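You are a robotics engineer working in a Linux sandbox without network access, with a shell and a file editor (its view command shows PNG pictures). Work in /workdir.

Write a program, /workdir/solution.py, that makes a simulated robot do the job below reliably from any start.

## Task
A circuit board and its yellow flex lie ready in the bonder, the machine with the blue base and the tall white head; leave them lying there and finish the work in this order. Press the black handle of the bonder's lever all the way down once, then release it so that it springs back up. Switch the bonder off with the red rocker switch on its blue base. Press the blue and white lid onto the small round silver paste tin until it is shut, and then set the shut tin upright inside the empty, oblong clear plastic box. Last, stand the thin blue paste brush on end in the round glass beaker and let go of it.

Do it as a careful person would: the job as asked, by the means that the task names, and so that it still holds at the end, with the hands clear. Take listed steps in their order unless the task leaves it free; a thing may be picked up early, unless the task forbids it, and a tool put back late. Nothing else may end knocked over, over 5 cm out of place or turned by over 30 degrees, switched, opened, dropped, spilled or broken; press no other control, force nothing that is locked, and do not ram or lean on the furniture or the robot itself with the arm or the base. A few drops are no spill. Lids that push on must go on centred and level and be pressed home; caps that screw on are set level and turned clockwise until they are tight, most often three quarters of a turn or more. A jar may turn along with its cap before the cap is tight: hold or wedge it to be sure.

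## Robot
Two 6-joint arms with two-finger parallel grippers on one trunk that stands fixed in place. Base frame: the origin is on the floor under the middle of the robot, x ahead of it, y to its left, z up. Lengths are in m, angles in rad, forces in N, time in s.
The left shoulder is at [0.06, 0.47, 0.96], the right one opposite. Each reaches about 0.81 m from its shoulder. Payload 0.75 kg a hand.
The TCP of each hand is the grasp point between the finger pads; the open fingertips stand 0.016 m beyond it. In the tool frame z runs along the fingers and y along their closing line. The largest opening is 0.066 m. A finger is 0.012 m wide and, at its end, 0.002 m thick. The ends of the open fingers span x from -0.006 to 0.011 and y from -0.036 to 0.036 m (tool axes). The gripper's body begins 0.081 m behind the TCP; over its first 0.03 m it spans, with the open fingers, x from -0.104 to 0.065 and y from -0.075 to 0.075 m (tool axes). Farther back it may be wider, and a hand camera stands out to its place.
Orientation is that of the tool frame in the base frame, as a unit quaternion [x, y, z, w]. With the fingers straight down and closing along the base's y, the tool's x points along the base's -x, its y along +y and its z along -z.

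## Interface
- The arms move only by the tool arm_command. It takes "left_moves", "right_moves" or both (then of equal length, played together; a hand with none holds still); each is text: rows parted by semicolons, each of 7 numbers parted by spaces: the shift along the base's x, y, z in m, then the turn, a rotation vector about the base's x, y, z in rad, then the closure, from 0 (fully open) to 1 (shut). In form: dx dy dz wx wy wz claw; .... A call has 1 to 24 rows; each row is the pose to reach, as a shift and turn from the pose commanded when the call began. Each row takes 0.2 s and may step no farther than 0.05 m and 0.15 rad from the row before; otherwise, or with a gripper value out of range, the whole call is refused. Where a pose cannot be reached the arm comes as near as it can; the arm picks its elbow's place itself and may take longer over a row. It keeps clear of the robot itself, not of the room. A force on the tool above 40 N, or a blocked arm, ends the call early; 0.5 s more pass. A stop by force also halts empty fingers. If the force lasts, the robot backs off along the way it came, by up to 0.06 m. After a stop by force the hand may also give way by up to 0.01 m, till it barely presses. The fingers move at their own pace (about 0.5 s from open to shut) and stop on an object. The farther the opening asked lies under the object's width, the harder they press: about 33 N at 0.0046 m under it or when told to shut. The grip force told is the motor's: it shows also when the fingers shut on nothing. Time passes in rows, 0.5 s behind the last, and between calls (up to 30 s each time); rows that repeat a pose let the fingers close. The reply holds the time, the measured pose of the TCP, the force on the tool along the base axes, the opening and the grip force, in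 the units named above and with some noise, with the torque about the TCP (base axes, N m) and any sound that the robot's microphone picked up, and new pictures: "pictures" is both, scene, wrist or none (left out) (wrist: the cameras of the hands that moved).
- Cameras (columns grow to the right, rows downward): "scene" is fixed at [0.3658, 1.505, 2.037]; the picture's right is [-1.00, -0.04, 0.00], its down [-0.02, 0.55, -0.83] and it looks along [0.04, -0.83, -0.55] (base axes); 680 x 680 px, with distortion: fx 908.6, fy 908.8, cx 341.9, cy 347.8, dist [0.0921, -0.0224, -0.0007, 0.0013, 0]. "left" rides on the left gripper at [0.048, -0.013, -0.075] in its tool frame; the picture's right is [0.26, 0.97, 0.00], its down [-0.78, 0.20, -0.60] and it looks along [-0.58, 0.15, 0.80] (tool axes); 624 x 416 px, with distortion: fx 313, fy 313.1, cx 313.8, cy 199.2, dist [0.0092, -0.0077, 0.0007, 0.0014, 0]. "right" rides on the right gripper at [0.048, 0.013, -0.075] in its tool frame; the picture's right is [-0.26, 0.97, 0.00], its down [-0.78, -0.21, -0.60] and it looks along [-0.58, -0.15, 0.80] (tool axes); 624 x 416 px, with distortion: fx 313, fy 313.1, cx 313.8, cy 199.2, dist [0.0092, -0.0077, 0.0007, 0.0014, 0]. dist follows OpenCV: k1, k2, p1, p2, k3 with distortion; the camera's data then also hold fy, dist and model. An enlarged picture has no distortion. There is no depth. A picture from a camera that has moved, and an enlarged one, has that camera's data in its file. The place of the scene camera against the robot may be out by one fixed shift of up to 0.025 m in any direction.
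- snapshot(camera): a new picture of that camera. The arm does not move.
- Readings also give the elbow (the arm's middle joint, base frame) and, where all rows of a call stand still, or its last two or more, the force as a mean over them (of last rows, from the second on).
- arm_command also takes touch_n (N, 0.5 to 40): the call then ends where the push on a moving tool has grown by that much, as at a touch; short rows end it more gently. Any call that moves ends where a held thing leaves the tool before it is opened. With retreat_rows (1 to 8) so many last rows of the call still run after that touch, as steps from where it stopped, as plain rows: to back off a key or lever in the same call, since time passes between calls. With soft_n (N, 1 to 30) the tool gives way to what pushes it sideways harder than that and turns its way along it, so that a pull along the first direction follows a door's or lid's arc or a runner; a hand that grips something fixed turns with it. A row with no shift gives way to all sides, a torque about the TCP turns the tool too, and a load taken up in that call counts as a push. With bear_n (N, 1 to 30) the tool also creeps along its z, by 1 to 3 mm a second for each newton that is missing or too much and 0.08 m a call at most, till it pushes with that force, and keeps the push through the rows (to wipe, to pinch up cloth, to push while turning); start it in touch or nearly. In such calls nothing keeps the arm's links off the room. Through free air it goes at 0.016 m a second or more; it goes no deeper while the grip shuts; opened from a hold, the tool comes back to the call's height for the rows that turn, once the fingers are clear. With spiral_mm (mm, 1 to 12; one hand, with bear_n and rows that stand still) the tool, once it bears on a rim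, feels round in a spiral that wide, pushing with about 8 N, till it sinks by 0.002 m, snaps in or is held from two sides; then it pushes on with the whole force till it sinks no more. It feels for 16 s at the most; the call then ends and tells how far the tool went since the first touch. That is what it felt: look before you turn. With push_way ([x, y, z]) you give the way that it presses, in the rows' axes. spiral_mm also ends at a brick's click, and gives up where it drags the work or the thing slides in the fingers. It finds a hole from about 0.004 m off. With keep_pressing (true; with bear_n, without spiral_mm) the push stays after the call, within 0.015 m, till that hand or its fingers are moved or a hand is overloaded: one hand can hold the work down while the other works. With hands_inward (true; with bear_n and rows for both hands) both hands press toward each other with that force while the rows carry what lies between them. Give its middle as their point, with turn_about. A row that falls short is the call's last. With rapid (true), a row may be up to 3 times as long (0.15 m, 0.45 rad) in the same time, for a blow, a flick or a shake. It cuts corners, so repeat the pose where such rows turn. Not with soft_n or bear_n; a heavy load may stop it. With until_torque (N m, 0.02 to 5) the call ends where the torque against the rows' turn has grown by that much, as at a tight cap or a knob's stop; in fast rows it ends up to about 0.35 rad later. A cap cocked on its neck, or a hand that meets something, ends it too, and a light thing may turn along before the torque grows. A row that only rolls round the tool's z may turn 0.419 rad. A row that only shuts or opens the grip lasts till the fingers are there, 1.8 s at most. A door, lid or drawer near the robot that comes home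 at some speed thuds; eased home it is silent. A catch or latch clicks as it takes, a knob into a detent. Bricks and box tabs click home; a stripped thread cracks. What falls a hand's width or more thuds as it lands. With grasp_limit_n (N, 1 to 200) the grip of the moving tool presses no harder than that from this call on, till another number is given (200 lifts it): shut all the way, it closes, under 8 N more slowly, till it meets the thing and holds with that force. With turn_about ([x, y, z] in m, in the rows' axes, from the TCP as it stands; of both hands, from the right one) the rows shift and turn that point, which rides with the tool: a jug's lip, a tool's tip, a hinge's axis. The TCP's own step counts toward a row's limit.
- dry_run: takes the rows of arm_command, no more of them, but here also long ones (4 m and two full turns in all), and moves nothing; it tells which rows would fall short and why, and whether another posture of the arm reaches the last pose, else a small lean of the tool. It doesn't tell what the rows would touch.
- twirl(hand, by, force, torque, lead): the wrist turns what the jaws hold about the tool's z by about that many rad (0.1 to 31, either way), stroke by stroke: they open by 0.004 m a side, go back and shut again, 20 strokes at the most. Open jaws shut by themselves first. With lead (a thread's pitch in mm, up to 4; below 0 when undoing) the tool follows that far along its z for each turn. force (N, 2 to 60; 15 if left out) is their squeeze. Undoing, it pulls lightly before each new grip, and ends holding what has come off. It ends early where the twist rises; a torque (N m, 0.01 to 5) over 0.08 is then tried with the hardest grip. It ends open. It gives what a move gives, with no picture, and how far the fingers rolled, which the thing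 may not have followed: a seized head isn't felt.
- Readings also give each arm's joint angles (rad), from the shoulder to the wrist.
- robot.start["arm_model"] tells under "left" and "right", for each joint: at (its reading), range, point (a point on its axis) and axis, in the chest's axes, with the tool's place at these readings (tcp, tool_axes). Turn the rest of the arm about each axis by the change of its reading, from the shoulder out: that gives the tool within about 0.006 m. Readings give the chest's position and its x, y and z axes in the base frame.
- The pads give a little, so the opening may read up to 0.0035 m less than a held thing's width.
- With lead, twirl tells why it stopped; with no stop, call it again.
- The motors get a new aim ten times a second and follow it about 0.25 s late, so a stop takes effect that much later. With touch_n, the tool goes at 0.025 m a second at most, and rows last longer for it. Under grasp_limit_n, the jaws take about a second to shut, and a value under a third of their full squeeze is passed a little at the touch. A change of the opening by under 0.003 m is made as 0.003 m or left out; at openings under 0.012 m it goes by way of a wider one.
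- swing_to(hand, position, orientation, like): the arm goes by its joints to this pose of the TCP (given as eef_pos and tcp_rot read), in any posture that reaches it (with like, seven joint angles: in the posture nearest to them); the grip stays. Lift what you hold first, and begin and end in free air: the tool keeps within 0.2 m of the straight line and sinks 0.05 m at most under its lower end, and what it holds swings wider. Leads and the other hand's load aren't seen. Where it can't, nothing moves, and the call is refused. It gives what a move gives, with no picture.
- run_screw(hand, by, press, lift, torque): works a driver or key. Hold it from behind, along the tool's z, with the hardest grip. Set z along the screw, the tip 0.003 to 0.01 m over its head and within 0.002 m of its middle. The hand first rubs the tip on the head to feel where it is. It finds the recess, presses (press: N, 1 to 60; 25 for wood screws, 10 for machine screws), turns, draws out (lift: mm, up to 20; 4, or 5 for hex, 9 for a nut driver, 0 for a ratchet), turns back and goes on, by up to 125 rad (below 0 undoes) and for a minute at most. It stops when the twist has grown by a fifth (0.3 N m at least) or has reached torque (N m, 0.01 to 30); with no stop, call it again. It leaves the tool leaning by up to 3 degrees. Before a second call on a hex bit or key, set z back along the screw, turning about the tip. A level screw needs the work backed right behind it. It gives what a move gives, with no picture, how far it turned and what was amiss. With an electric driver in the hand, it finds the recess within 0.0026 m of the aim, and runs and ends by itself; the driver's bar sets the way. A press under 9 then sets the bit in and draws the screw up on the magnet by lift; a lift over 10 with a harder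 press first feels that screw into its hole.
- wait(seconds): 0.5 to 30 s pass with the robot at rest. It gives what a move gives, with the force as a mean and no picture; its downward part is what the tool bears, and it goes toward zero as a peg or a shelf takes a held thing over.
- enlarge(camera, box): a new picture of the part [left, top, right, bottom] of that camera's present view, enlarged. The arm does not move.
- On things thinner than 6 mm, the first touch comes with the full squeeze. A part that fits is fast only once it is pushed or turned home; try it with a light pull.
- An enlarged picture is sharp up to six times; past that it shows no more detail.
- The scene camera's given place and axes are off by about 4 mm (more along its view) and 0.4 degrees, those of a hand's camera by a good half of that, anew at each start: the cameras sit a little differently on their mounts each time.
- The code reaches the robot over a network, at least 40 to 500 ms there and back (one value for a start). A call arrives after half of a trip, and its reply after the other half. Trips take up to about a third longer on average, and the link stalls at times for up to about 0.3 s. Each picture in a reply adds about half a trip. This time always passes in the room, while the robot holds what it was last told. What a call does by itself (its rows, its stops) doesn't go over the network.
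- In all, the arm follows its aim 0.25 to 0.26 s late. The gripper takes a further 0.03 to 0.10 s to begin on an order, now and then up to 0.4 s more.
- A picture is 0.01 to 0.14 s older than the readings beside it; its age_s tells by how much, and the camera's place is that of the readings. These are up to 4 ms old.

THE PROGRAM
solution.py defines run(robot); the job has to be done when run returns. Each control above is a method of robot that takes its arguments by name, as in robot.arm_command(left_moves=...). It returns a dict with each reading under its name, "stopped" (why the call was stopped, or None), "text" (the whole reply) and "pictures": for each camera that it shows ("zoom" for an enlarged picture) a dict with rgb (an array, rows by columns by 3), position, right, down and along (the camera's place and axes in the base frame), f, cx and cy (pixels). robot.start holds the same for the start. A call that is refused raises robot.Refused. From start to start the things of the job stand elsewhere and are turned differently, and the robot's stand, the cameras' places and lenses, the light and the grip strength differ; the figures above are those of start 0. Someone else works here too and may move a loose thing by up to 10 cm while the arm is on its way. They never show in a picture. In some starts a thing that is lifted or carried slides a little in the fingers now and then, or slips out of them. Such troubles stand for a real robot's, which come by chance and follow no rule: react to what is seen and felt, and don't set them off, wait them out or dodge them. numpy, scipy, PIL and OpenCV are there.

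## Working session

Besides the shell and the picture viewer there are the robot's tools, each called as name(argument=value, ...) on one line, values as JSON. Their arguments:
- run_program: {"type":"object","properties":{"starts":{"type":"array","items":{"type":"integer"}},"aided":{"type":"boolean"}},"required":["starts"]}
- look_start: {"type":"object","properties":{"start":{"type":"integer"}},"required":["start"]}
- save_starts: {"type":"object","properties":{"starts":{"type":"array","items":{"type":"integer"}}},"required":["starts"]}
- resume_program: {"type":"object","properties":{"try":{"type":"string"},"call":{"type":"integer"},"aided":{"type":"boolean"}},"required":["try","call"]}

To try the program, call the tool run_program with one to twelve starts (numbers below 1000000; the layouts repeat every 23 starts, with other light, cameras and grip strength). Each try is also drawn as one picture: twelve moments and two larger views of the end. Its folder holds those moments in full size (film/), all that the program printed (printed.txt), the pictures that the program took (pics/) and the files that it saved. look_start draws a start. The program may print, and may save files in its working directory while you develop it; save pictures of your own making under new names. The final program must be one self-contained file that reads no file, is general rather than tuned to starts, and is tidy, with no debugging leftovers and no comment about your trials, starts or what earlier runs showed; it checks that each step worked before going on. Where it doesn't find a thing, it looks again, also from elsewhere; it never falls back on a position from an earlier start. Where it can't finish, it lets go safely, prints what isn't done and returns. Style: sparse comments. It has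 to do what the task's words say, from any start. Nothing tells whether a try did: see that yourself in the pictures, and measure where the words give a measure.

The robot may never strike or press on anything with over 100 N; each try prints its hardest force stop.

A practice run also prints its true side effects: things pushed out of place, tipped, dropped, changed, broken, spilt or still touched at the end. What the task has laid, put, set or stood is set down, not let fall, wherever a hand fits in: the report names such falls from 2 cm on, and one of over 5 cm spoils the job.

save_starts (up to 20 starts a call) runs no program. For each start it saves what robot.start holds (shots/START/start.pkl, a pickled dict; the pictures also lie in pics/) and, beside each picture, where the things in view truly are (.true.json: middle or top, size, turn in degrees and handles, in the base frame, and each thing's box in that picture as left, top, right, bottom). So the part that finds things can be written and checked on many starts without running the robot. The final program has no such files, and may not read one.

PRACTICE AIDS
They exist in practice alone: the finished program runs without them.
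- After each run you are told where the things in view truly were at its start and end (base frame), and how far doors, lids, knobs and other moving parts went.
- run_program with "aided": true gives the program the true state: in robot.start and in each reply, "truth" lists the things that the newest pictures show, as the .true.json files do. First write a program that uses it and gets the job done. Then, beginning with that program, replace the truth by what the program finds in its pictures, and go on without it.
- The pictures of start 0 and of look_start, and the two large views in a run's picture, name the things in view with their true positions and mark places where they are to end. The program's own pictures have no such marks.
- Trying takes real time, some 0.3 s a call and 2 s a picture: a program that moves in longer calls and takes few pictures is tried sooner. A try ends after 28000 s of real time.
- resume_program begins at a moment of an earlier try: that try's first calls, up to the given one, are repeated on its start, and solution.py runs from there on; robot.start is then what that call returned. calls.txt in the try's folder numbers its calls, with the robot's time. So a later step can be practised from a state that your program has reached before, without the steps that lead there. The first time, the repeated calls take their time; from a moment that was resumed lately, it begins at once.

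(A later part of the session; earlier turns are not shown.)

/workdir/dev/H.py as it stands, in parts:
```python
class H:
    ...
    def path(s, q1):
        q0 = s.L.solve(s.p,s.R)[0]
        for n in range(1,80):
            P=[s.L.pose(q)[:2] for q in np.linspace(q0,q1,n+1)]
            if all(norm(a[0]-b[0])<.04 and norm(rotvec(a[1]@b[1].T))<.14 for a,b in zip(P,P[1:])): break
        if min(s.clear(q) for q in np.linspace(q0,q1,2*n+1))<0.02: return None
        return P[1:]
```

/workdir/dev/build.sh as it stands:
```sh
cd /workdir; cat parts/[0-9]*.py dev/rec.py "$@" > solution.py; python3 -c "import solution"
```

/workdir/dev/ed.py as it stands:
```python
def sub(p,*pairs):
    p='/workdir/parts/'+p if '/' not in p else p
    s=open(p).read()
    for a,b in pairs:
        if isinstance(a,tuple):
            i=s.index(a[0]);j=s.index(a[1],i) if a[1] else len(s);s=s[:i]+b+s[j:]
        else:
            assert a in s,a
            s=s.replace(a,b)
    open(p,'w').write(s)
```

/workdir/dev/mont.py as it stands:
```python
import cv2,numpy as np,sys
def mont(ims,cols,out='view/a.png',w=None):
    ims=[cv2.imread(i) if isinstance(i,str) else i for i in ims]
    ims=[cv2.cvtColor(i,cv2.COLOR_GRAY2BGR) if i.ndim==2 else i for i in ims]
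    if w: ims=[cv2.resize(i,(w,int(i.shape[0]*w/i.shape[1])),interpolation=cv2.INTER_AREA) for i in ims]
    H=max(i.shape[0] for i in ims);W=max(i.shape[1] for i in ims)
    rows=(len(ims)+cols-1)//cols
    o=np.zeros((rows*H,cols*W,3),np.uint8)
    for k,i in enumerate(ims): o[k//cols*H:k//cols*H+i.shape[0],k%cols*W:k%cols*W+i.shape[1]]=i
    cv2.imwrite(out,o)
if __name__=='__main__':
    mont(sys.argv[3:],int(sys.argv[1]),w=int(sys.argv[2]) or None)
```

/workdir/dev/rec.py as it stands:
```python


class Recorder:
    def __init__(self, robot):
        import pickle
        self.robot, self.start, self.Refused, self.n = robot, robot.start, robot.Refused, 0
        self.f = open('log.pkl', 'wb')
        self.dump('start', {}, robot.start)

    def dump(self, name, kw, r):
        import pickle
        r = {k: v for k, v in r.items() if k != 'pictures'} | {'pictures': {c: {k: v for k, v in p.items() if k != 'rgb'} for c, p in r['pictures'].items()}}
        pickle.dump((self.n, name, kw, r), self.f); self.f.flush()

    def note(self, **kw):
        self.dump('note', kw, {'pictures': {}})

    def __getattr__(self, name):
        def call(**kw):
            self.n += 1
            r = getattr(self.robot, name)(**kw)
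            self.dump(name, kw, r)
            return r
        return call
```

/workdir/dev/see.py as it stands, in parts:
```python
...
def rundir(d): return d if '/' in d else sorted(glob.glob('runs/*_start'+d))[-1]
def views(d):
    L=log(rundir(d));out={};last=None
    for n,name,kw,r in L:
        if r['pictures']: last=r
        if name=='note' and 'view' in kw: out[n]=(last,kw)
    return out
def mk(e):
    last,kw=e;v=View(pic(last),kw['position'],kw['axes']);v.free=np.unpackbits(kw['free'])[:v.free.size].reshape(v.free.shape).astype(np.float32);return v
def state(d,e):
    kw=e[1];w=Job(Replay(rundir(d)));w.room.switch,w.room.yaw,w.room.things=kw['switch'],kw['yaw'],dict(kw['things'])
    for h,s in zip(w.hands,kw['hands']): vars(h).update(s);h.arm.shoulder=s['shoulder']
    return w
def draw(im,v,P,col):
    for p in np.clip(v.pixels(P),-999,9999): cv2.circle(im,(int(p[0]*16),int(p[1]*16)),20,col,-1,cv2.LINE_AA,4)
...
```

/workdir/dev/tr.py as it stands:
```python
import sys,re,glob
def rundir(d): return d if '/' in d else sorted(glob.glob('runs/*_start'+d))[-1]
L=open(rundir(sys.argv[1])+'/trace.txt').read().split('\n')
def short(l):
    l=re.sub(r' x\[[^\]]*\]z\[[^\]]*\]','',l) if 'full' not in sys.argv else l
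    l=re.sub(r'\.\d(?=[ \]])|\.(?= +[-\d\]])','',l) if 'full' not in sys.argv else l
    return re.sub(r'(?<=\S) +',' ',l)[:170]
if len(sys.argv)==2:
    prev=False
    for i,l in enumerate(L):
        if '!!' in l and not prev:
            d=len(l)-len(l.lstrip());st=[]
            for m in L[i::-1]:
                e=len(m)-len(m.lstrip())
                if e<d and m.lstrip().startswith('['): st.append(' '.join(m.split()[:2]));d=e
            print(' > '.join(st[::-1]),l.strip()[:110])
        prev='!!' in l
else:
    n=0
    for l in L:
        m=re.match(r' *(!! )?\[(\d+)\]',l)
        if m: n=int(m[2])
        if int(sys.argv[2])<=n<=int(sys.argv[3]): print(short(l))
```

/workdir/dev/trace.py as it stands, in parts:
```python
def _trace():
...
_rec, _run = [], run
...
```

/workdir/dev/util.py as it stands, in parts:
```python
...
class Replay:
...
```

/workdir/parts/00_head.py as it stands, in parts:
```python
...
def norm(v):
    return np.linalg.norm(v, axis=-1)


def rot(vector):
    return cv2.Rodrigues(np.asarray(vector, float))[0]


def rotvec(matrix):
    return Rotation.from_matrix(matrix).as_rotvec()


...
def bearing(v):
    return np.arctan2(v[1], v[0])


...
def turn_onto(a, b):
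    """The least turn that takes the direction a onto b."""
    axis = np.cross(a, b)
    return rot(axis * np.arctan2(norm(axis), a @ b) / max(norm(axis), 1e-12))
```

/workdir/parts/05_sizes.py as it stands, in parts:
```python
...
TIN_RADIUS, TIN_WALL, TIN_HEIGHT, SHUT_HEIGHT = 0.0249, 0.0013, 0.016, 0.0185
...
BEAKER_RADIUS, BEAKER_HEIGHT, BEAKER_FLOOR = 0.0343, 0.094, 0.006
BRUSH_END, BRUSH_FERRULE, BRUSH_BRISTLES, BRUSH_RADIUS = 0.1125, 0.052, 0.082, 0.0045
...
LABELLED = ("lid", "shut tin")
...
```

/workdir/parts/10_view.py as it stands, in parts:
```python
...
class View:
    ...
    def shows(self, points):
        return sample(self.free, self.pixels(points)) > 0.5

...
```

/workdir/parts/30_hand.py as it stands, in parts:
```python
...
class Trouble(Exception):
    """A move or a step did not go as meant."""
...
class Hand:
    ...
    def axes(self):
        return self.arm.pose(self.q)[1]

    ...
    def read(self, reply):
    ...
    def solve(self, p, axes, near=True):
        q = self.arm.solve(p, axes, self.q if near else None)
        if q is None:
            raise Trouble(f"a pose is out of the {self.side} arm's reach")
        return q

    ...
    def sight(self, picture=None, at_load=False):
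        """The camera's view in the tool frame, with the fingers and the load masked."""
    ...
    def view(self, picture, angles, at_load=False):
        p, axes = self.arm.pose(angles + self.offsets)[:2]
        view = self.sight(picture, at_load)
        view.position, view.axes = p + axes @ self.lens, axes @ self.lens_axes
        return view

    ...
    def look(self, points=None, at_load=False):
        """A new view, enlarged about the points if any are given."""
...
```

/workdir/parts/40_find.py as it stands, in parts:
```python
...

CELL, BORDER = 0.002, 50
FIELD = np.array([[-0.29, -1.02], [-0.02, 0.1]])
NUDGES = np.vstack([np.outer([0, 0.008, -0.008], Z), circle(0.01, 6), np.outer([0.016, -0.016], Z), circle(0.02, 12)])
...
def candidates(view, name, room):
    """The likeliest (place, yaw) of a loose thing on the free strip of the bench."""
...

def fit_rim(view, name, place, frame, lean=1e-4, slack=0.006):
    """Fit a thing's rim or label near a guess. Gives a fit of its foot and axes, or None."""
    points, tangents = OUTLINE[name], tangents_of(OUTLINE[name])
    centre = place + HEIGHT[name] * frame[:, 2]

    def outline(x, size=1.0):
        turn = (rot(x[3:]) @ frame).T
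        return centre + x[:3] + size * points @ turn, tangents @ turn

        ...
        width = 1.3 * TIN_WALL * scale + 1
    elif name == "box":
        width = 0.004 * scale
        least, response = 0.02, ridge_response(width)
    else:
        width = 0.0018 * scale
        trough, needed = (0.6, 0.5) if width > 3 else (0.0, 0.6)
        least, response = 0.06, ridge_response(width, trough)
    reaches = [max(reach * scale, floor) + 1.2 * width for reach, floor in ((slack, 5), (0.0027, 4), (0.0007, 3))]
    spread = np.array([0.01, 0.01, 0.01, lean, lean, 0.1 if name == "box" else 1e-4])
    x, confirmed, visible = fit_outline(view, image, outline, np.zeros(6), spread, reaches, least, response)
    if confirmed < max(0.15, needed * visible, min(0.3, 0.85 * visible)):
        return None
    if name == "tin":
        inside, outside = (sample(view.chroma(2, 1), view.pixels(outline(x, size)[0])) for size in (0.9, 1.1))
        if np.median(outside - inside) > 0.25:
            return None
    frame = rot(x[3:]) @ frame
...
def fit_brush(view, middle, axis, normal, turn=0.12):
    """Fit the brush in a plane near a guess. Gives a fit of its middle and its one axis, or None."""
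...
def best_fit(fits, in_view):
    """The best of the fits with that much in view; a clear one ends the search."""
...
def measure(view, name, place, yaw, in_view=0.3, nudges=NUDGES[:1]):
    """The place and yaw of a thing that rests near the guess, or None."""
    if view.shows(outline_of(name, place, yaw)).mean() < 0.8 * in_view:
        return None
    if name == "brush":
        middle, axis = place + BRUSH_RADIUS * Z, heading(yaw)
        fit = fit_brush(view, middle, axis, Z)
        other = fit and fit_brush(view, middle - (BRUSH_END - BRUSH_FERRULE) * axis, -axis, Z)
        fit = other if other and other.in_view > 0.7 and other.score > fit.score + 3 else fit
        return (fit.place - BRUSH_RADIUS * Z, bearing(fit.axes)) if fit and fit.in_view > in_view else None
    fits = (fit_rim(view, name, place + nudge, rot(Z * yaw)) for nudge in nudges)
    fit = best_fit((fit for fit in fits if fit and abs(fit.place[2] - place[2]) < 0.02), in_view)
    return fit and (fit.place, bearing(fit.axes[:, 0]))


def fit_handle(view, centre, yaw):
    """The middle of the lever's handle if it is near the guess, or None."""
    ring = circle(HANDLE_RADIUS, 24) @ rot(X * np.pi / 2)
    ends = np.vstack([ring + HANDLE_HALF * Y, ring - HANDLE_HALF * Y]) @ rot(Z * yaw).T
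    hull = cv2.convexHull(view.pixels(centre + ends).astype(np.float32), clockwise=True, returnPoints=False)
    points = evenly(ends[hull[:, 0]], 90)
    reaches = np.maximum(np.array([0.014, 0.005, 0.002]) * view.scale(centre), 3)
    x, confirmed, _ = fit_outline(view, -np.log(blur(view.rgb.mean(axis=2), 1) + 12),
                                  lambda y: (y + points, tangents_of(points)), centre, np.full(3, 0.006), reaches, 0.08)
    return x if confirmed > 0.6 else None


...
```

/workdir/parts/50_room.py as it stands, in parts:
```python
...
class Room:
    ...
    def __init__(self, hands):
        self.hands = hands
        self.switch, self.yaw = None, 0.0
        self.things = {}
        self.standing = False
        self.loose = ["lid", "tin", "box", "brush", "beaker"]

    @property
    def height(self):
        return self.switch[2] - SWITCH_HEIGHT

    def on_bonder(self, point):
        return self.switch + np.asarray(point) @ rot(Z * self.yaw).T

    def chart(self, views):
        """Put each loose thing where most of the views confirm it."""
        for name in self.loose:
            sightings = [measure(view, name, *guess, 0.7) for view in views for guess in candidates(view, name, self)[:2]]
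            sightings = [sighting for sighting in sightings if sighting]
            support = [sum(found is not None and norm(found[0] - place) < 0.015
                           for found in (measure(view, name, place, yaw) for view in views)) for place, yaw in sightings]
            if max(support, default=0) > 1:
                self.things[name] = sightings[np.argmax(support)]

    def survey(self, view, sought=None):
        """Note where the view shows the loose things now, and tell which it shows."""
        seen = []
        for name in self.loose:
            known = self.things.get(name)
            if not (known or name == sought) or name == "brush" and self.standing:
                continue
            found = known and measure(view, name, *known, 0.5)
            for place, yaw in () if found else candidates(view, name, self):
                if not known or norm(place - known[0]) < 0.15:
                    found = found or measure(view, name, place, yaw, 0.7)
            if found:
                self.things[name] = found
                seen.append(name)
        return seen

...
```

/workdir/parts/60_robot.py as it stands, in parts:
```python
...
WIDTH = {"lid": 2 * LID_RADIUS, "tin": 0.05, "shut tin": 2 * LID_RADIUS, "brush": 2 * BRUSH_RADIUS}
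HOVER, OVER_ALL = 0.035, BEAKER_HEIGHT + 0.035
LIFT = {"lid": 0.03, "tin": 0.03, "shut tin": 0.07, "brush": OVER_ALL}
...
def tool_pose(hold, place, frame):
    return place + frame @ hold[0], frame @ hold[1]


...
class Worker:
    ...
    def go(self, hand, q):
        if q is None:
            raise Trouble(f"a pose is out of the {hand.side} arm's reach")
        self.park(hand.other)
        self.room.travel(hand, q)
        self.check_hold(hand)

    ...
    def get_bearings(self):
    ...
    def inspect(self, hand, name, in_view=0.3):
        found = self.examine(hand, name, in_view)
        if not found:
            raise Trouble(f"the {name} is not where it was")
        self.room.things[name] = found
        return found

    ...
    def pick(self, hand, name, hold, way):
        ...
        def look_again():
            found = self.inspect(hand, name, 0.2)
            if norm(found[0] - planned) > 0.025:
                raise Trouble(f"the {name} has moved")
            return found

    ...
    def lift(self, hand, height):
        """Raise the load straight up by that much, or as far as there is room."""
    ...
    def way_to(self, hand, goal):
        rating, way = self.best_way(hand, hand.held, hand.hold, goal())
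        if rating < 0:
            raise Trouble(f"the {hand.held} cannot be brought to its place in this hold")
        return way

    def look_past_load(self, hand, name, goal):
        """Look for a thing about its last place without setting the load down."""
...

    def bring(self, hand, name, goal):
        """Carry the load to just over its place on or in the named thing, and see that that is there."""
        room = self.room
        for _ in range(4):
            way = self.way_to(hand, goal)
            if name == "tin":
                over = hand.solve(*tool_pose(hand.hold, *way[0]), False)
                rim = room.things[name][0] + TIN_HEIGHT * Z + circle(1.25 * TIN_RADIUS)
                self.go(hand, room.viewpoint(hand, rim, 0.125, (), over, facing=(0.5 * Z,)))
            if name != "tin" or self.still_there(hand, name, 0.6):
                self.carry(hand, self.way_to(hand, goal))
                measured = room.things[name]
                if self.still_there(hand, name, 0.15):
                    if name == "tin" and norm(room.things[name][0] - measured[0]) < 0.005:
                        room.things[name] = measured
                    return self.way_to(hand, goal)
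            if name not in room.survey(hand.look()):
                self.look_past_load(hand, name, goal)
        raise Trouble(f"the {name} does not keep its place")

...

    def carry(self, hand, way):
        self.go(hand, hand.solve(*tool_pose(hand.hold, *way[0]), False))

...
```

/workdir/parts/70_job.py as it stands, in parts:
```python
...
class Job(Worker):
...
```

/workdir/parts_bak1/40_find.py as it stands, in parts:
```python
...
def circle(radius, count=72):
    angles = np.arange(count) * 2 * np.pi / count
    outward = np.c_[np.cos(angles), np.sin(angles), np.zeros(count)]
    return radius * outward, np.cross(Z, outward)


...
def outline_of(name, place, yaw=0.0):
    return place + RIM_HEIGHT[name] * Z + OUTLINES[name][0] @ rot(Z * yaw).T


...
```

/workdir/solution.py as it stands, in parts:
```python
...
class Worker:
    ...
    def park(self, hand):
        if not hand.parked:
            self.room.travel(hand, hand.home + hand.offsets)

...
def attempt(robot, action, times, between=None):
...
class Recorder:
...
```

View /workdir/view/a.png

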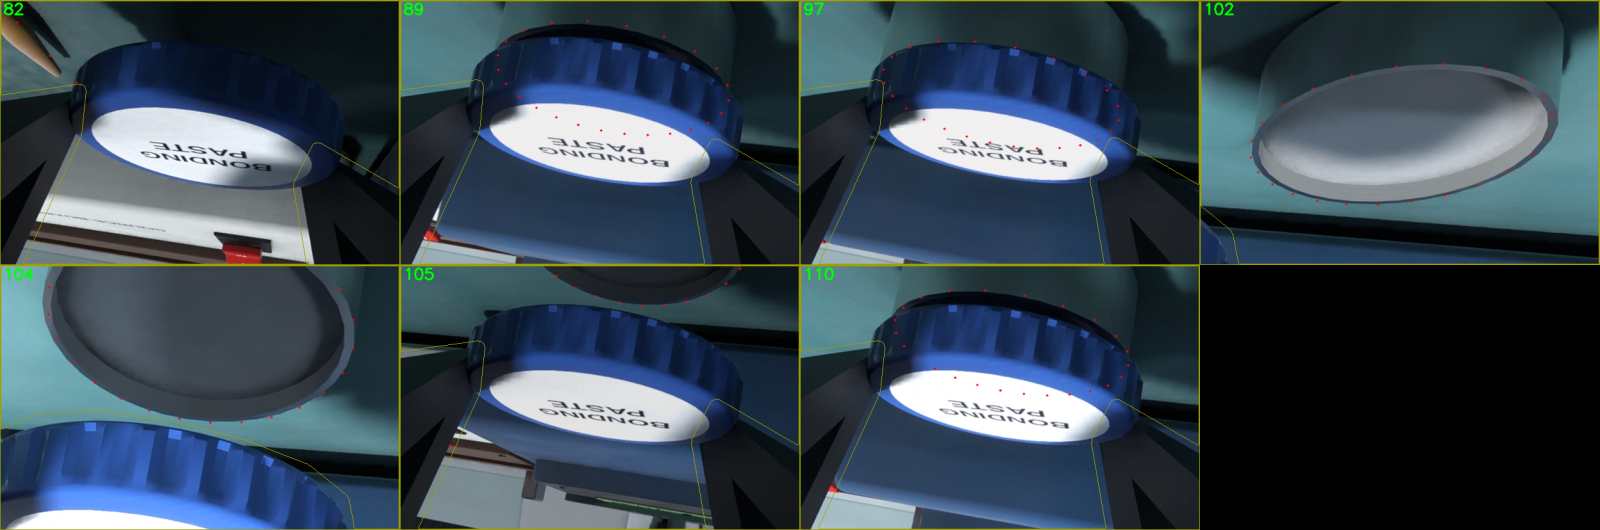

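```bash
cd /workdir; python3 - <<'E'
import sys; sys.path.insert(0,'/workdir/dev')
from ed import sub
sub('60_robot.py',
(("    def bring(self","    def carry(self"),
'''    def beside_tin(self, hand, way):
        """A posture that shows the whole tin past the load, if possible turned as it will be over the tin."""
        over = hand.solve(*tool_pose(hand.hold, *way[0]), False)
        rim = self.room.things["tin"][0] + TIN_HEIGHT * Z + circle(1.25 * TIN_RADIUS)
        viewpoint = functools.partial(self.room.viewpoint, hand, rim, 0.125, toward=over, facing=(0.5 * Z,))
        try:
            return viewpoint(leans=())
        except Trouble:
            return viewpoint(leans=(norm(rotvec(turn_onto(-Z, hand.hold[1][:, 2]))),))

    def bring(self, hand, name, goal):
        """Carry the load to just over its place on or in the named thing, and see that that is there."""
        room, gets_hidden = self.room, name == "tin"
        for slack in (0.005, 0.01, DRIFT, DRIFT) if gets_hidden else (DRIFT,) * 4:
            if gets_hidden:
                self.go(hand, self.beside_tin(hand, self.way_to(hand, goal)))
            if not gets_hidden or self.still_there(hand, name, 0.6, DRIFT):
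                self.carry(hand, self.way_to(hand, goal))
                measured = room.things[name]
                if self.still_there(hand, name, 0.15, slack):
                    if gets_hidden:
                        room.things[name] = measured
                    return self.way_to(hand, goal)
            if name not in room.survey(hand.look()):
                self.look_past_load(hand, name, goal)
        raise Trouble(f"the {name} does not keep its place")

    def still_there(self, hand, name, in_view, slack):
        place = self.room.things[name][0]
        try:
            return norm(self.inspect(hand, name, in_view)[0] - place) < slack
        except Trouble:
            return False

'''),
("HOVER, OVER_ALL = 0.035, BEAKER_HEIGHT + 0.035","HOVER, OVER_ALL, DRIFT = 0.035, BEAKER_HEIGHT + 0.035, 0.025"),
("if norm(found[0] - planned) > 0.025:","if norm(found[0] - planned) > DRIFT:"))
sub('40_find.py',
(("        other = fit and fit_brush(view, middle - ","        return (fit.place - BRUSH_RADIUS"),
'''        if fit and (in_view > 0.5 or view.shows(outline_of(name, place, yaw)[-5:]).all()):
            turned = fit_brush(view, middle - (BRUSH_END - BRUSH_FERRULE) * axis, -axis, Z)
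            fit = turned if turned and turned.in_view > 0.7 and turned.score > fit.score + 3 else fit
'''),
(("    fits = (fit_rim(view, name, place + nudge","\n\ndef fit_handle"),
'''    for lean in (LEVEL, 0.3) if name in LABELLED else (LEVEL,):
        fits = (fit_rim(view, name, place + nudge, rot(Z * yaw), lean) for nudge in nudges)
        fit = best_fit((fit for fit in fits if fit and abs(fit.place[2] - place[2]) < 0.02), in_view)
        if fit:
            return fit.place, bearing(fit.axes[:, 0])
    return None
'''),
("def fit_rim(view, name, place, frame, lean=1e-4, slack=0.006):","def fit_rim(view, name, place, frame, lean):"),
("((slack, 5), (0.0027, 4)","((0.006, 5), (0.0027, 4)"),
("0.1 if name == \"box\" else 1e-4])","0.1 if name == \"box\" else LEVEL])"),
("CELL, BORDER = 0.002, 50","CELL, BORDER, LEVEL = 0.002, 50, 1e-4"))
E
sh dev/build.sh dev/trace.py; cat > dev/c2.py <<'E'
from see import *
np.set_printoptions(precision=3,suppress=True,linewidth=200)
V=views('234')
for n in (158,161,165,168,179,211):
    v=mk(V[n]);p,y=V[n][1]['things']['shut tin'];f=fit_rim(v,'shut tin',p,rot(Z*y),.3)
    print(n,measure(v,'shut tin',p,y,.3,NUDGES),f and (f.axes[:,2],f.score))
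V=views('233')
for n in (157,173):
    v=mk(V[n]);p,y=V[n][1]['things']['brush']
    print(n,[measure(v,'brush',p,y,k) for k in (.2,.5)])
    w=state('233',V[n]);print(w.room.survey(v),w.room.things['brush'])
E
python3 dev/c2.py; python3 dev/see.py 231:83-90,103
```

```text
158 (array([0.461, 0.142, 0.856]), np.float64(0.006295260016893735)) (array([-0.027,  0.145,  0.989]), np.float64(1.0))
161 (array([0.461, 0.142, 0.856]), np.float64(0.0062946024375256735)) (array([-0.027,  0.146,  0.989]), np.float64(1.0))
165 (array([0.461, 0.142, 0.855]), np.float64(0.00631980903955899)) (array([-0.027,  0.145,  0.989]), np.float64(1.0))
168 (array([0.461, 0.142, 0.856]), np.float64(0.006371449858365987)) (array([-0.028,  0.146,  0.989]), np.float64(1.0))
179 (array([0.462, 0.142, 0.856]), np.float64(0.006382968384199694)) (array([-0.028,  0.146,  0.989]), np.float64(1.0))
211 (array([0.462, 0.142, 0.855]), np.float64(0.006383446317356177)) (array([-0.029,  0.143,  0.989]), np.float64(1.0))Traceback (most recent call last):
  File "/workdir/dev/c2.py", line 7, in <module>
    V=views('233')
  File "/workdir/dev/see.py", line 6, in views
    L=log(rundir(d));out={};last=None
  File "/workdir/dev/util.py", line 6, in log
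    with open(d+'/log.pkl','rb') as f:
         ~~~~^^^^^^^^^^^^^^^^^^^
FileNotFoundError: [Errno 2] No such file or directory: 'runs/017_start233/log.pkl'
```

View /workdir/view/a.png

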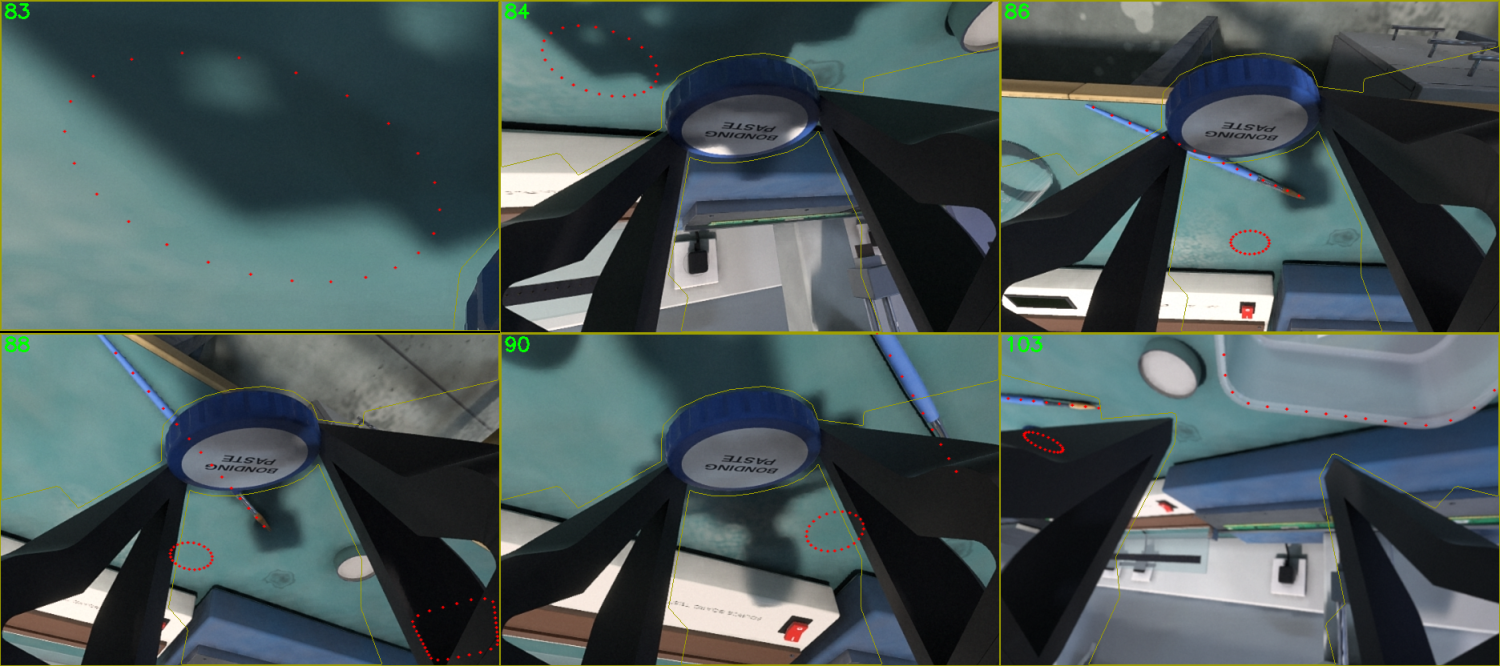

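```bash
cd /workdir; rm -rf runs/017_start233; python3 dev/c2.py | tail -4; cat > dev/c3.py <<'E'
from see import *
np.set_printoptions(precision=3,suppress=True,linewidth=200)
V=views('231')
for n in sorted(V)[:14]: print(n,{k:(v[0]*1000).round() for k,v in V[n][1]['things'].items() if k in ('tin','lid')})
E
python3 dev/c3.py; cat dev/util.py; cat dev/tour.py | head -30
```

```text
157 [(array([0.295, 0.061, 0.848]), np.float64(-1.2920869083857047)), None]
[] (array([0.299, 0.064, 0.848]), np.float64(-1.3220869083857048))
173 [(array([0.295, 0.061, 0.848]), np.float64(-1.2920869083857047)), None]
['brush'] (array([0.278, 0.12 , 0.848]), np.float64(1.8345057452040885))
37 {'lid': array([562., -42., 855.]), 'tin': array([566., -37., 840.])}
50 {'lid': array([562., -42., 855.]), 'tin': array([566., -37., 840.])}
53 {'lid': array([562., -42., 855.]), 'tin': array([566., -37., 840.])}
61 {'lid': array([562., -42., 855.]), 'tin': array([566., -37., 840.])}
64 {'lid': array([562., -42., 855.]), 'tin': array([566., -37., 840.])}
65 {'lid': array([566., -41., 854.]), 'tin': array([566., -37., 840.])}
68 {'lid': array([566., -41., 853.]), 'tin': array([566., -37., 840.])}
69 {'lid': array([566., -40., 854.]), 'tin': array([566., -37., 840.])}
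72 {'lid': array([566., -40., 854.]), 'tin': array([566., -37., 840.])}
76 {'lid': array([566., -41., 854.]), 'tin': array([566., -37., 840.])}
78 {'lid': array([566., -41., 853.]), 'tin': array([566., -37., 840.])}
81 {'tin': array([566., -37., 840.])}
83 {'tin': array([566., -37., 840.])}
84 {'tin': array([566., -37., 840.])}
import pickle,cv2,numpy as np,glob,os,sys,json
from mont import mont
np.set_printoptions(precision=2,suppress=True,linewidth=200)
def log(d):
    out=[]
    with open(d+'/log.pkl','rb') as f:
        while True:
            try: out.append(pickle.load(f))
            except Exception: break
    nums=sorted({int(os.path.basename(f).split('_')[0]) for f in glob.glob(d+'/pics/*.png')})
    k=0
    for n,name,kw,r in out:
        if r['pictures']:
            for c,p in r['pictures'].items(): p['file']=f'{d}/pics/{nums[k]:03d}_{c}.png' if k<len(nums) else None
            k+=1
    return out
def pic(r,cam=None):
    p=dict(r['pictures'][cam or list(r['pictures'])[0]])
    p['rgb']=cv2.imread(p['file'])[...,::-1].copy();return p
class Done(BaseException): pass
class Replay:
    Refused=RuntimeError
    def __init__(s,d):
        s.L=[e for e in log(d) if e[1]!='note'];s.k=0;s.start=s.full(s.L[0][3])
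    def full(s,r):
        r=dict(r);r['pictures']={c:pic(r,c) for c in r['pictures']};return r
    def note(s,**kw): pass
    def __getattr__(s,name):
        def call(**kw):
            s.k+=1
            if s.k>=len(s.L) or s.L[s.k][1]!=name: raise Done(f'{s.k} {name}')
            return s.full(s.L[s.k][3])
        return call

TOUR=[(0.0,-0.10,-0.08,0,0),(0.02,0.0,-0.12,0.1,0.2),(-0.05,-0.07,-0.02,-0.5,0.1),(0.02,0.06,-0.05,0.0,-0.1),(0.02,-0.12,-0.10,0.5,0),(0.01,-0.2,-0.11,-0.2,0.1),(0.02,-0.3,-0.12,-0.1,0),(0.03,-0.38,-0.12,-0.4,0.25)]
def tour(h):
    pics=[h.robot.start['pictures'][h.side]];m=1 if h.side=='left' else -1;p0=h.p
    for x,y,z,yaw,lean in TOUR:
        h.line(p0+[x,y*m,z],attitude(yaw*m,lean),.03);pics.append(h.snapshot())
    h.calibrate_lens(pics);n=h.calibrate_joints(pics)
    return p0
```

```bash
cd /workdir; python3 - <<'E'
import sys; sys.path.insert(0,'/workdir/dev')
from ed import sub
sub('50_room.py',
(("        for name in self.loose:\n            sightings","    def survey"),
'''        self.things = {}
        for name in self.loose:
            guesses = [(view, place, yaw) for view in views for place, yaw in candidates(view, name, self)[:2]
                       if all(norm(place - taken) > 0.035 for taken, _ in self.things.values())]
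            sightings = list(filter(None, (measure(view, name, place, yaw, 0.7) for view, place, yaw in guesses)))
            support = [sum(found is not None and norm(found[0] - place) < 0.015
                           for found in (measure(view, name, place, yaw) for view in views)) for place, yaw in sightings]
            if max(support, default=0) > 1:
                self.things[name] = sightings[np.argmax(support)]

'''),
("measure(view, name, *known, 0.5)","measure(view, name, *known, 0.5 if name == sought else 0.4)"))
E
sh dev/build.sh dev/trace.py; python3 dev/c2.py | tail -4
cat > dev/t_chart.py <<'E'
from see import *
for d in sorted(glob.glob(sys.argv[1]))[eval('np.s_[%s]'%sys.argv[2])]:
    w=Job(Replay(d));t=time.time()
    try: w.get_bearings()
    except Done as e: print(d,'done',e); continue
    V=views(d);first={}
    tr=open(d+'/trace.txt').read()
    import re
    out=''
    for k in w.room.loose:
        m=re.search(r'examine \w+ %s [\d.]+\n\s*-> \(\[([^\]]*)\]'%k,tr)
        later=np.array([float(x) for x in m[1].split()]) if m else None
        out+=f' {k} '+('MISSING' if k not in w.room.things else '?' if later is None else '%.0f'%norm(w.room.things[k][0]*1000-later))
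    print(d[5:],out,'%.0fs'%(time.time()-t),flush=True)
E
(python3 dev/t_chart.py 'runs/01[56]*' 0::2 > /tmp/c0 2>&1 &  python3 dev/t_chart.py 'runs/01[56]*' 1::2 > /tmp/c1 2>&1; wait); cat /tmp/c0 /tmp/c1
```

```text
157 [(array([0.295, 0.061, 0.848]), np.float64(-1.2920869083857047)), None]
['brush'] (array([0.295, 0.061, 0.848]), np.float64(-1.2920869083857047))
173 [(array([0.295, 0.061, 0.848]), np.float64(-1.2920869083857047)), None]
['brush'] (array([0.295, 0.061, 0.848]), np.float64(-1.2920869083857047))
015_start101  lid 3 tin 15 box 2 brush 2 beaker 5 30s
015_start92  lid 3 tin 4 box 11 brush 5 beaker 5 31s
015_start94  lid 3 tin 8 box 1 brush 4 beaker 9 33s
015_start96  lid 8 tin 2 box 2 brush MISSING beaker 3 62s
015_start98  lid 6 tin 3 box 3 brush 11 beaker 1 32s
016_start230  lid 7 tin 4 box 13 brush 8 beaker 3 32s
016_start232  lid 6 tin 3 box 1 brush 10 beaker 9 57s
016_start234  lid 4 tin 4 box 1 brush MISSING beaker ? 35s
016_start242  lid 6 tin 5 box 4 brush 2 beaker 2 38s
016_start244  lid 8 tin 5 box 3 brush 3 beaker 5 33s
016_start251  lid 3 tin 6 box 2 brush 8 beaker 5 39s
015_start102  lid MISSING tin 6 box 2 brush MISSING beaker MISSING 29s
015_start93  lid 5 tin 5 box 4 brush 4 beaker 4 27s
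015_start95  lid 10 tin 2 box 2 brush MISSING beaker 3 32s
015_start97  lid 3 tin 8 box 4 brush 6 beaker 1 31s
015_start99  lid 12 tin 7 box 8 brush 2 beaker 2 51s
016_start231  lid 5 tin 2 box 3 brush 4 beaker 2 38s
016_start233  lid 9 tin 3 box 3 brush MISSING beaker 2 30s
016_start235  lid 6 tin 7 box 1 brush 4 beaker 4 41s
016_start243  lid 12 tin 14 box 6 brush MISSING beaker 4 37s
016_start245  lid 4 tin 3 box 1 brush 0 beaker 1 47s
016_start252  lid 13 tin 1 box 2 brush MISSING beaker 4 36s
```

```bash
cd /workdir; cat > dev/c4.py <<'E'
from see import *
d=rundir(sys.argv[1]);w=Job(Replay(d));K={}
def chart(views): K['v']=views
w.room.chart=chart;w.get_bearings();room=w.room;ims=[]
print(room.switch*1000,np.degrees(room.yaw),w.left.offsets*100,w.right.offsets*100)
for i,v in enumerate(K['v']):
    im=v.rgb[...,::-1].astype(np.uint8).copy();o=''
    for name in sys.argv[2:]:
        for p,y in candidates(v,name,room)[:2]:
            f=measure(v,name,p,y,.7)
            draw(im,v,outline_of(name,*(f or (p,y)))[::3],(0,255,0) if f else (0,0,255))
            if f: o+=f' {name} {(f[0]*1000).round()}'
    if o: print(i,o)
    ims.append(im)
mont([ims[i] for i in (5,6,7,8,14,15,16,17)],4,w=400)
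E
python3 dev/c4.py 102 lid brush beaker
```

```text
[474.78 540.7  906.06] -1.0 [ 0.    0.01  0.86 -5.06  0.12  1.84] [ 0.   -0.04  0.62  0.85 -1.41  0.58]
8  beaker [355. -62. 849.]
17  lid [402.  62. 851.]
```

View /workdir/view/a.png

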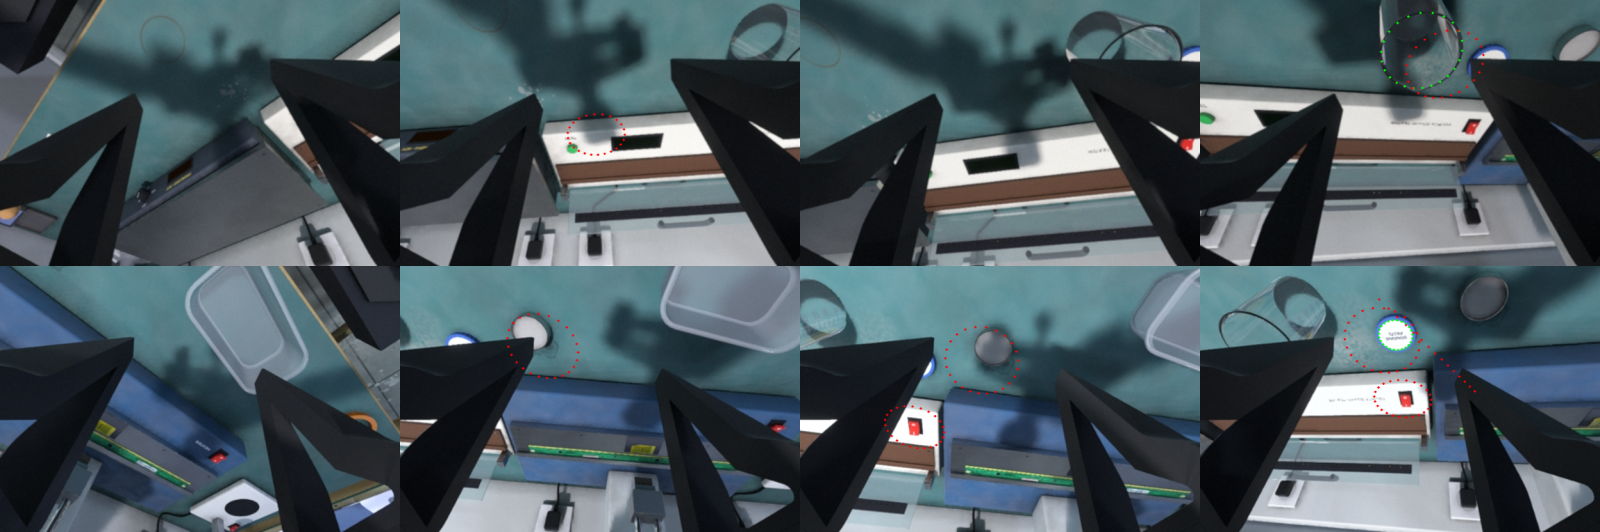

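```bash
cd /workdir; cat > dev/resume.py <<'E'
"""python3 dev/resume.py RUNDIR CALL 'setup code' step1 step2 ... : builds a solution.py that goes on from a look of that try."""
from see import *
import base64,zlib
d=rundir(sys.argv[1]);n=int(sys.argv[2]);kw=dict(views(d)[n][1]);kw.pop('free')
st=Replay(d).start
for p in st['pictures'].values(): p['rgb']=np.zeros_like(p['rgb'])
blob=base64.b64encode(zlib.compress(pickle.dumps((st,kw)))).decode()
open('/tmp/res.py','w').write(f'''

def run(robot):
    import base64, zlib, pickle
    st, kw = pickle.loads(zlib.decompress(base64.b64decode("{blob}")))
    robot = Recorder(robot); _rec.append(robot); _trace(); robot.start = st
    job = Job(robot); room = job.room
    room.switch, room.yaw, room.things = kw['switch'], kw['yaw'], dict(kw['things'])
    for h, s in zip(job.hands, kw['hands']): vars(h).update(s); h.arm.shoulder = s['shoulder']
    if 'shut tin' in (*room.things, job.left.held, job.right.held): room.loose = ["shut tin", "box", "brush", "beaker"]
    {sys.argv[3]}
    for step in {sys.argv[4:]}: print(step, attempt(robot, getattr(job, step), 5, job.recover))
    for hand in job.hands: job.park(hand)
''')
os.system('sh dev/build.sh dev/trace.py /tmp/res.py')
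E
python3 dev/resume.py 234 157 pass box_tin
```

```text
(no output)
```

resume_program(try="016_start234", call=157)

```text
start 234: the program ran to its end; ended at 595 s after 202 calls; force stops 0; side effects: none; picture: runs/018_start234/film.png
truly, at the start (base frame, m): bonder lever middle [0.588, 0.165, 1.205], turned to -0.0 degrees (shut 0.0, open 62.0); bonder heater switch middle [0.575, 0.44, 0.906], turned to 9.0 degrees (shut -9.0, open 9.0); bonding paste tin middle [0.461, 0.141, 0.858], turned 34.0 degrees; chip box top [0.42, 0.291, 0.854], turned -74.0 degrees; paste brush middle [0.421, -0.027, 0.855], turned 96.0 degrees; lab beaker middle [0.43, -0.267, 0.897], turned 157.0 degrees; heat tape roll middle [0.39, 0.61, 0.855], turned -90.0 degrees; lidded parts box middle [0.42, 0.291, 0.88], turned -74.0 degrees; test button middle [0.606, -0.425, 0.894], slid to -0.0 (shut 0.0, open 0.003); clear tape roll middle [0.39, 0.73, 0.856], turned -90.0 degrees; curled end of the flex middle [0.512, 0.651, 0.851], turned to 1.3 degrees (shut 0.0, open 80.0); middle of the flex middle [0.525, 0.65, 0.85], turned to 0.0 degrees (shut 0.0, open 80.0); driver flex middle [0.538, 0.649, 0.85], turned 175.0 degrees; bonder head middle [0.66, 0.25, 1.021], slid to 0.0 (shut 0.0, open 0.043)
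truly, at the end (base frame, m): bonder lever middle [0.588, 0.165, 1.205], turned to -0.0 degrees (shut 0.0, open 62.0); bonder heater switch middle [0.575, 0.44, 0.906], turned to -9.0 degrees (shut -9.0, open 9.0); chip box top [0.42, 0.291, 0.854], turned -74.0 degrees; paste brush middle [0.362, 0.015, 0.855], turned 107.0 degrees; lab beaker middle [0.43, -0.267, 0.897], turned 157.0 degrees; lidded parts box middle [0.42, 0.291, 0.88], turned -74.0 degrees; paste tin lid middle [0.419, 0.289, 0.869], turned 94.0 degrees; test button middle [0.606, -0.425, 0.894], slid to -0.0 (shut 0.0, open 0.003); curled end of the flex middle [0.512, 0.651, 0.851], turned to 1.3 degrees (shut 0.0, open 80.0); bonder head middle [0.66, 0.25, 1.021], slid to 0.0 (shut 0.0, open 0.043)
truly, parts that move: bonder lever turns from 0 (shut) to 62 (open) degrees: -0 at the start, -0 to 62 on the way, -0 at the end; bonder heater switch turns from -9 (shut) to 9 (open) degrees: 9 at the start, -9 to 9 on the way, -9 at the end; test button slides from 0 (shut) to 3 (open) mm: -0 at the start, -0 to -0 on the way, -0 at the end; curled end of the flex turns from 0 (shut) to 80 (open) degrees: 1.3 at the start, 1.3 to 1.3 on the way, 1.3 at the end; middle of the flex turns from 0 (shut) to 80 (open) degrees: 0 at the start, 0 to 0 on the way, 0 at the end; bonder head slides from 0 (shut) to 43 (open) mm: 0 at the start, 0 to 43 on the way, 0 at the end; preheater dial turns from 0 (shut) to 270 (open) degrees: 0 at the start, 0 to 0 on the way, 0 at the end; tester lid turns from 0 (shut) to 100 (open) degrees: 100 at the start, 100 to 100 on the way, 100 at the end
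Trouble: the lid has come off
Trouble: the tin does not keep its place
Trouble: left arm: stopped in row 8 (left hand): the held thing left the tool; the commanded pose is now the measured one
Trouble: the lid is not in the fingers
box_tin True
```

```bash
cd /workdir; sh dev/build.sh dev/trace.py; python3 dev/tr.py 234 | cut -c1-170; grep -A1 "examine left tin" runs/018_start234/trace.txt | cut -c1-110 | grep -v "^--" | paste - - | tr -s ' ' | head -14;  python3 dev/see.py 234:$(grep "examine left tin" runs/018_start234/trace.txt | head -8 | sed 's/.*\[\([0-9]*\)\].*/\1/' | awk '{printf "%s%d", (NR>1?",":""), $1+1}')
```

```text
[0] box_tin !! [18] Trouble('the lid has come off')
[25] box_tin > [25] shut_tin > [42] bring > [45] still_there > [45] inspect !! [46] Trouble('the tin is not where it was')
[25] box_tin > [25] shut_tin > [42] bring > [55] still_there > [55] inspect !! [56] Trouble('the tin is not where it was')
[25] box_tin > [25] shut_tin > [42] bring > [64] still_there > [64] inspect !! [65] Trouble('the tin is not where it was')
[25] box_tin > [25] shut_tin > [42] bring > [73] still_there > [73] inspect !! [74] Trouble('the tin is not where it was')
[25] box_tin > [25] shut_tin > [42] bring !! [79] Trouble('the tin does not keep its place')
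[88] box_tin > [88] shut_tin > [104] bring > [107] still_there > [107] inspect !! [108] Trouble('the tin is not where it was')
[88] box_tin > [88] shut_tin > [104] bring > [114] still_there > [114] inspect !! [115] Trouble('the tin is not where it was')
[88] box_tin > [88] shut_tin > [104] bring > [118] travel !! [119] Trouble('left arm: stopped in row 8 (left hand): the held thing left the tool; the commanded pose is 
[119] recover !! [119] Trouble('the lid is not in the fingers')
 [43] examine left tin 0.600	 -> ([459.9 141.8 850.5] 0.000) held ([366.6 72.8 897.3] x[92.1 38.9 -0.1]z[ 0.6 -1.2 100. ]) hold [ 4
 [45] examine left tin 0.150	 -> None held ([459.9 141.5 895.8] x[35.9 93.3 0.3]z[ 0.3 -0.5 100. ]) hold [ 4.4 -0.2 15.3] 0.0544 
 [53] examine left tin 0.600	 -> ([461.1 141.3 851.2] 0.000) held ([377.1 179.3 947.1] x[-58.7 -80.9 1.3]z[ 0.4 1.3 100. ]) hold 
 [55] examine left tin 0.150	 -> None held ([459.9 142.6 895.9] x[-58.3 -81.3 1. ]z[ 1. 0.5 100. ]) hold [ 4.4 -0.2 15.3] 0.0544
 [62] examine left tin 0.600	 -> ([460.7 141.3 851.3] 0.000) held ([375.4 176.8 943.1] x[-59.4 -80.5 0.1]z[ -0.4 0.5 100. ]) hold 
 [64] examine left tin 0.150	 -> None held ([460.6 142.7 895.3] x[-58.6 -81. 0.2]z[ 0.4 -0.1 100. ]) hold [ 4.4 -0.2 15.3] 0.0544
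 [71] examine left tin 0.600	 -> ([460.9 141.4 851.2] 0.000) held ([374.9 174.9 942.6] x[-59.3 -80.5 0.1]z[ -0.5 0.5 100. ]) hold 
 [73] examine left tin 0.150	 -> None held ([460.8 141.7 895.8] x[-58.8 -80.9 0. ]z[ 0.3 -0.2 100. ]) hold [ 4.4 -0.2 15.3] 0.0544
 [105] examine left tin 0.600	 -> ([460.9 141.8 850.9] 0.000) held ([404. 54.8 929.1] x[ 82.2 -56.9 -0.3]z[ 0.3 -0. 100. ]) hold 
 [107] examine left tin 0.150	 -> None held ([462.3 142.7 895.8] x[ 82.7 -56.2 0.4]z[ -0.3 0.3 100. ]) hold [ 4.9 -0.4 16. ] 0.0537
 [112] examine left tin 0.600	 -> ([460.8 141.4 850.4] 0.000) held ([407.4 58.4 931.3] x[ 82.7 -56.2 0.2]z[ 0. 0.3 100. ]) hold 
 [114] examine left tin 0.150	 -> None held ([459.7 143.3 894.4] x[ 82.6 -56.3 -0.3]z[ 0.3 0. 100. ]) hold [ 4.9 -0.4 16. ] 0.0537
 [144] examine left tin 0.600	 -> ([461. 141.3 851.1] -0.000) held ([397.5 69. 939.9] x[ 69.8 -71.6 -0.5]z[ 0.3 -0.3 100. ]) hold
 [146] examine left tin 0.150	 -> ([460.7 141.4 851.9] -0.000) held ([461. 140.1 895.2] x[ 69.8 -71.6 -0.6]z[ 0.6 -0.2 100. ]) hold
```

View /workdir/view/a.png

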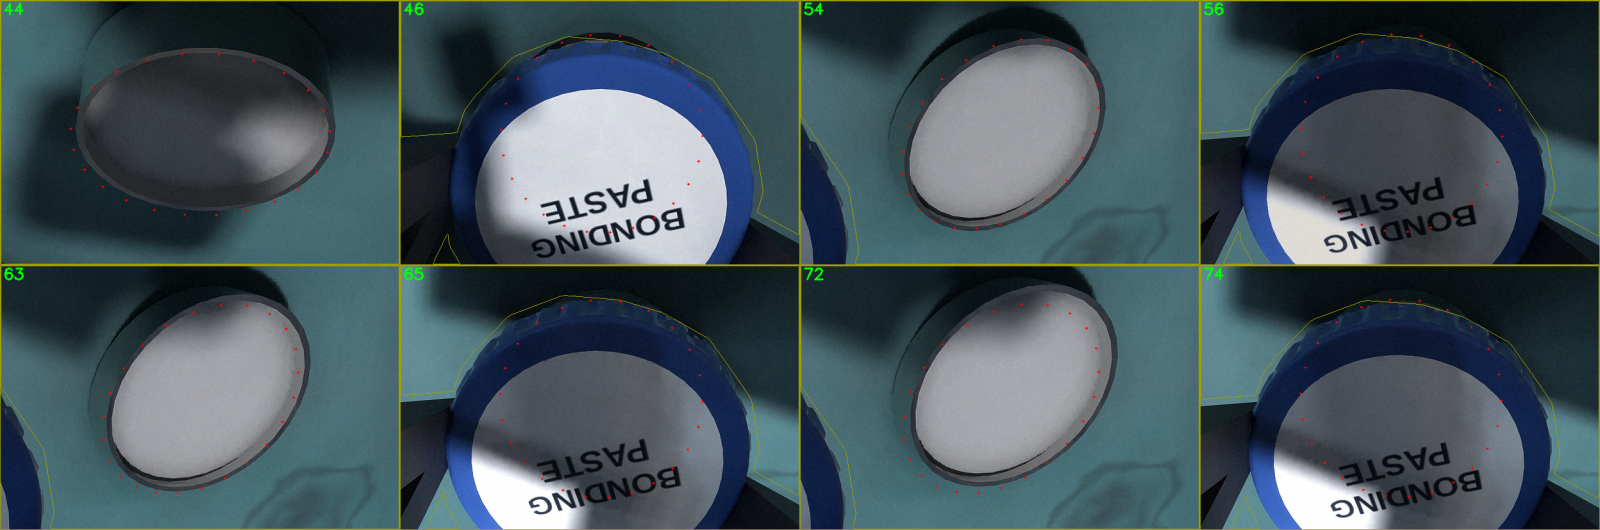

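```bash
cd /workdir; python3 - <<'E'
import sys; sys.path.insert(0,'/workdir/dev')
from ed import sub
sub('60_robot.py',
('''                measured = room.things[name]
''','''                measured = room.things[name]
                if hand.sight().shows((outline_of(name, *measured) - hand.p) @ hand.axes).mean() < 0.22:
                    self.lift(hand, 0.03)
'''))
E
cat > dev/c5.py <<'E'
from see import *
import re
for d in sorted(glob.glob('runs/01[568]*')):
    V=views(d);o=''
    for m in re.finditer(r'\[(\d+)\] examine (\w+) (tin|box) 0.150',open(d+'/trace.txt').read()):
        w=state(d,V[int(m[1])+1]);h=w.holder;P=outline_of(m[3],*w.room.things[m[3]])
        o+=' %s l%.2f %.2f>%.2f'%(m[3],np.arccos(-h.axes[2,2]),*[h.sight().shows((P-h.p-dz*Z)@h.axes).mean() for dz in (0,.03)])
    print(d[5:],o[:150])
E
python3 dev/c5.py
```

```text
015_start101  tin l0.76 0.43>0.35 box l0.15 0.23>0.27
015_start102  tin l0.15 0.35>0.49 box l0.02 0.26>0.29
015_start92  tin l0.76 0.50>0.32 box l0.01 0.31>0.31
015_start93  tin l0.75 0.49>0.40 box l0.00 0.30>0.32
015_start94  tin l0.62 0.44>0.47 box l0.01 0.33>0.35
015_start95  tin l0.31 0.38>0.25 box l0.01 0.30>0.32
015_start96  tin l0.75 0.65>0.43 box l0.02 0.32>0.33
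015_start97  tin l0.76 0.58>0.38 box l0.02 0.30>0.33
015_start98  tin l0.45 0.28>0.26 box l0.01 0.26>0.27
015_start99  tin l0.77 0.50>0.29 box l0.14 0.34>0.39
016_start230  tin l0.77 0.56>0.33 tin l0.81 0.74>0.24 box l0.02 0.32>0.33
016_start231  tin l0.61 0.40>0.49
016_start232  tin l0.29 0.29>0.25 box l0.15 0.28>0.27
016_start233  tin l0.45 0.26>0.24 box l0.02 0.27>0.30
016_start234  tin l0.02 0.12>0.29
016_start235  tin l0.76 0.65>0.19 box l0.16 0.26>0.27
016_start242  tin l0.74 0.50>0.33 box l0.01 0.27>0.30
016_start243  tin l0.75 0.53>0.36 box l0.02 0.30>0.33
016_start244  tin l0.75 0.39>0.28 box l0.01 0.24>0.25
016_start245  tin l0.76 0.40>0.28 box l0.02 0.28>0.30
016_start251  tin l0.60 0.42>0.42 box l0.13 0.26>0.26
016_start252  tin l0.45 0.29>0.26 box l0.00 0.28>0.29Traceback (most recent call last):
  File "/workdir/dev/c5.py", line 6, in <module>
    w=state(d,V[int(m[1])+1]);h=w.holder;P=outline_of(m[3],*w.room.things[m[3]])
  File "/workdir/dev/see.py", line 14, in state
    kw=e[1];w=Job(Replay(rundir(d)));w.room.switch,w.room.yaw,w.room.things=kw['switch'],kw['yaw'],dict(kw['things'])
              ~~~^^^^^^^^^^^^^^^^^^^
  File "<string>", line 1400, in __init__
  File "<string>", line 1106, in __init__
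  File "<string>", line 351, in __init__
KeyError: 'right'
```

```bash
cd /workdir; mv runs/018_start234 /tmp/; sh dev/build.sh dev/trace.py; df -h . | tail -1
```

```text
/dev/vda        252G  3.9G   78G   5% /
```

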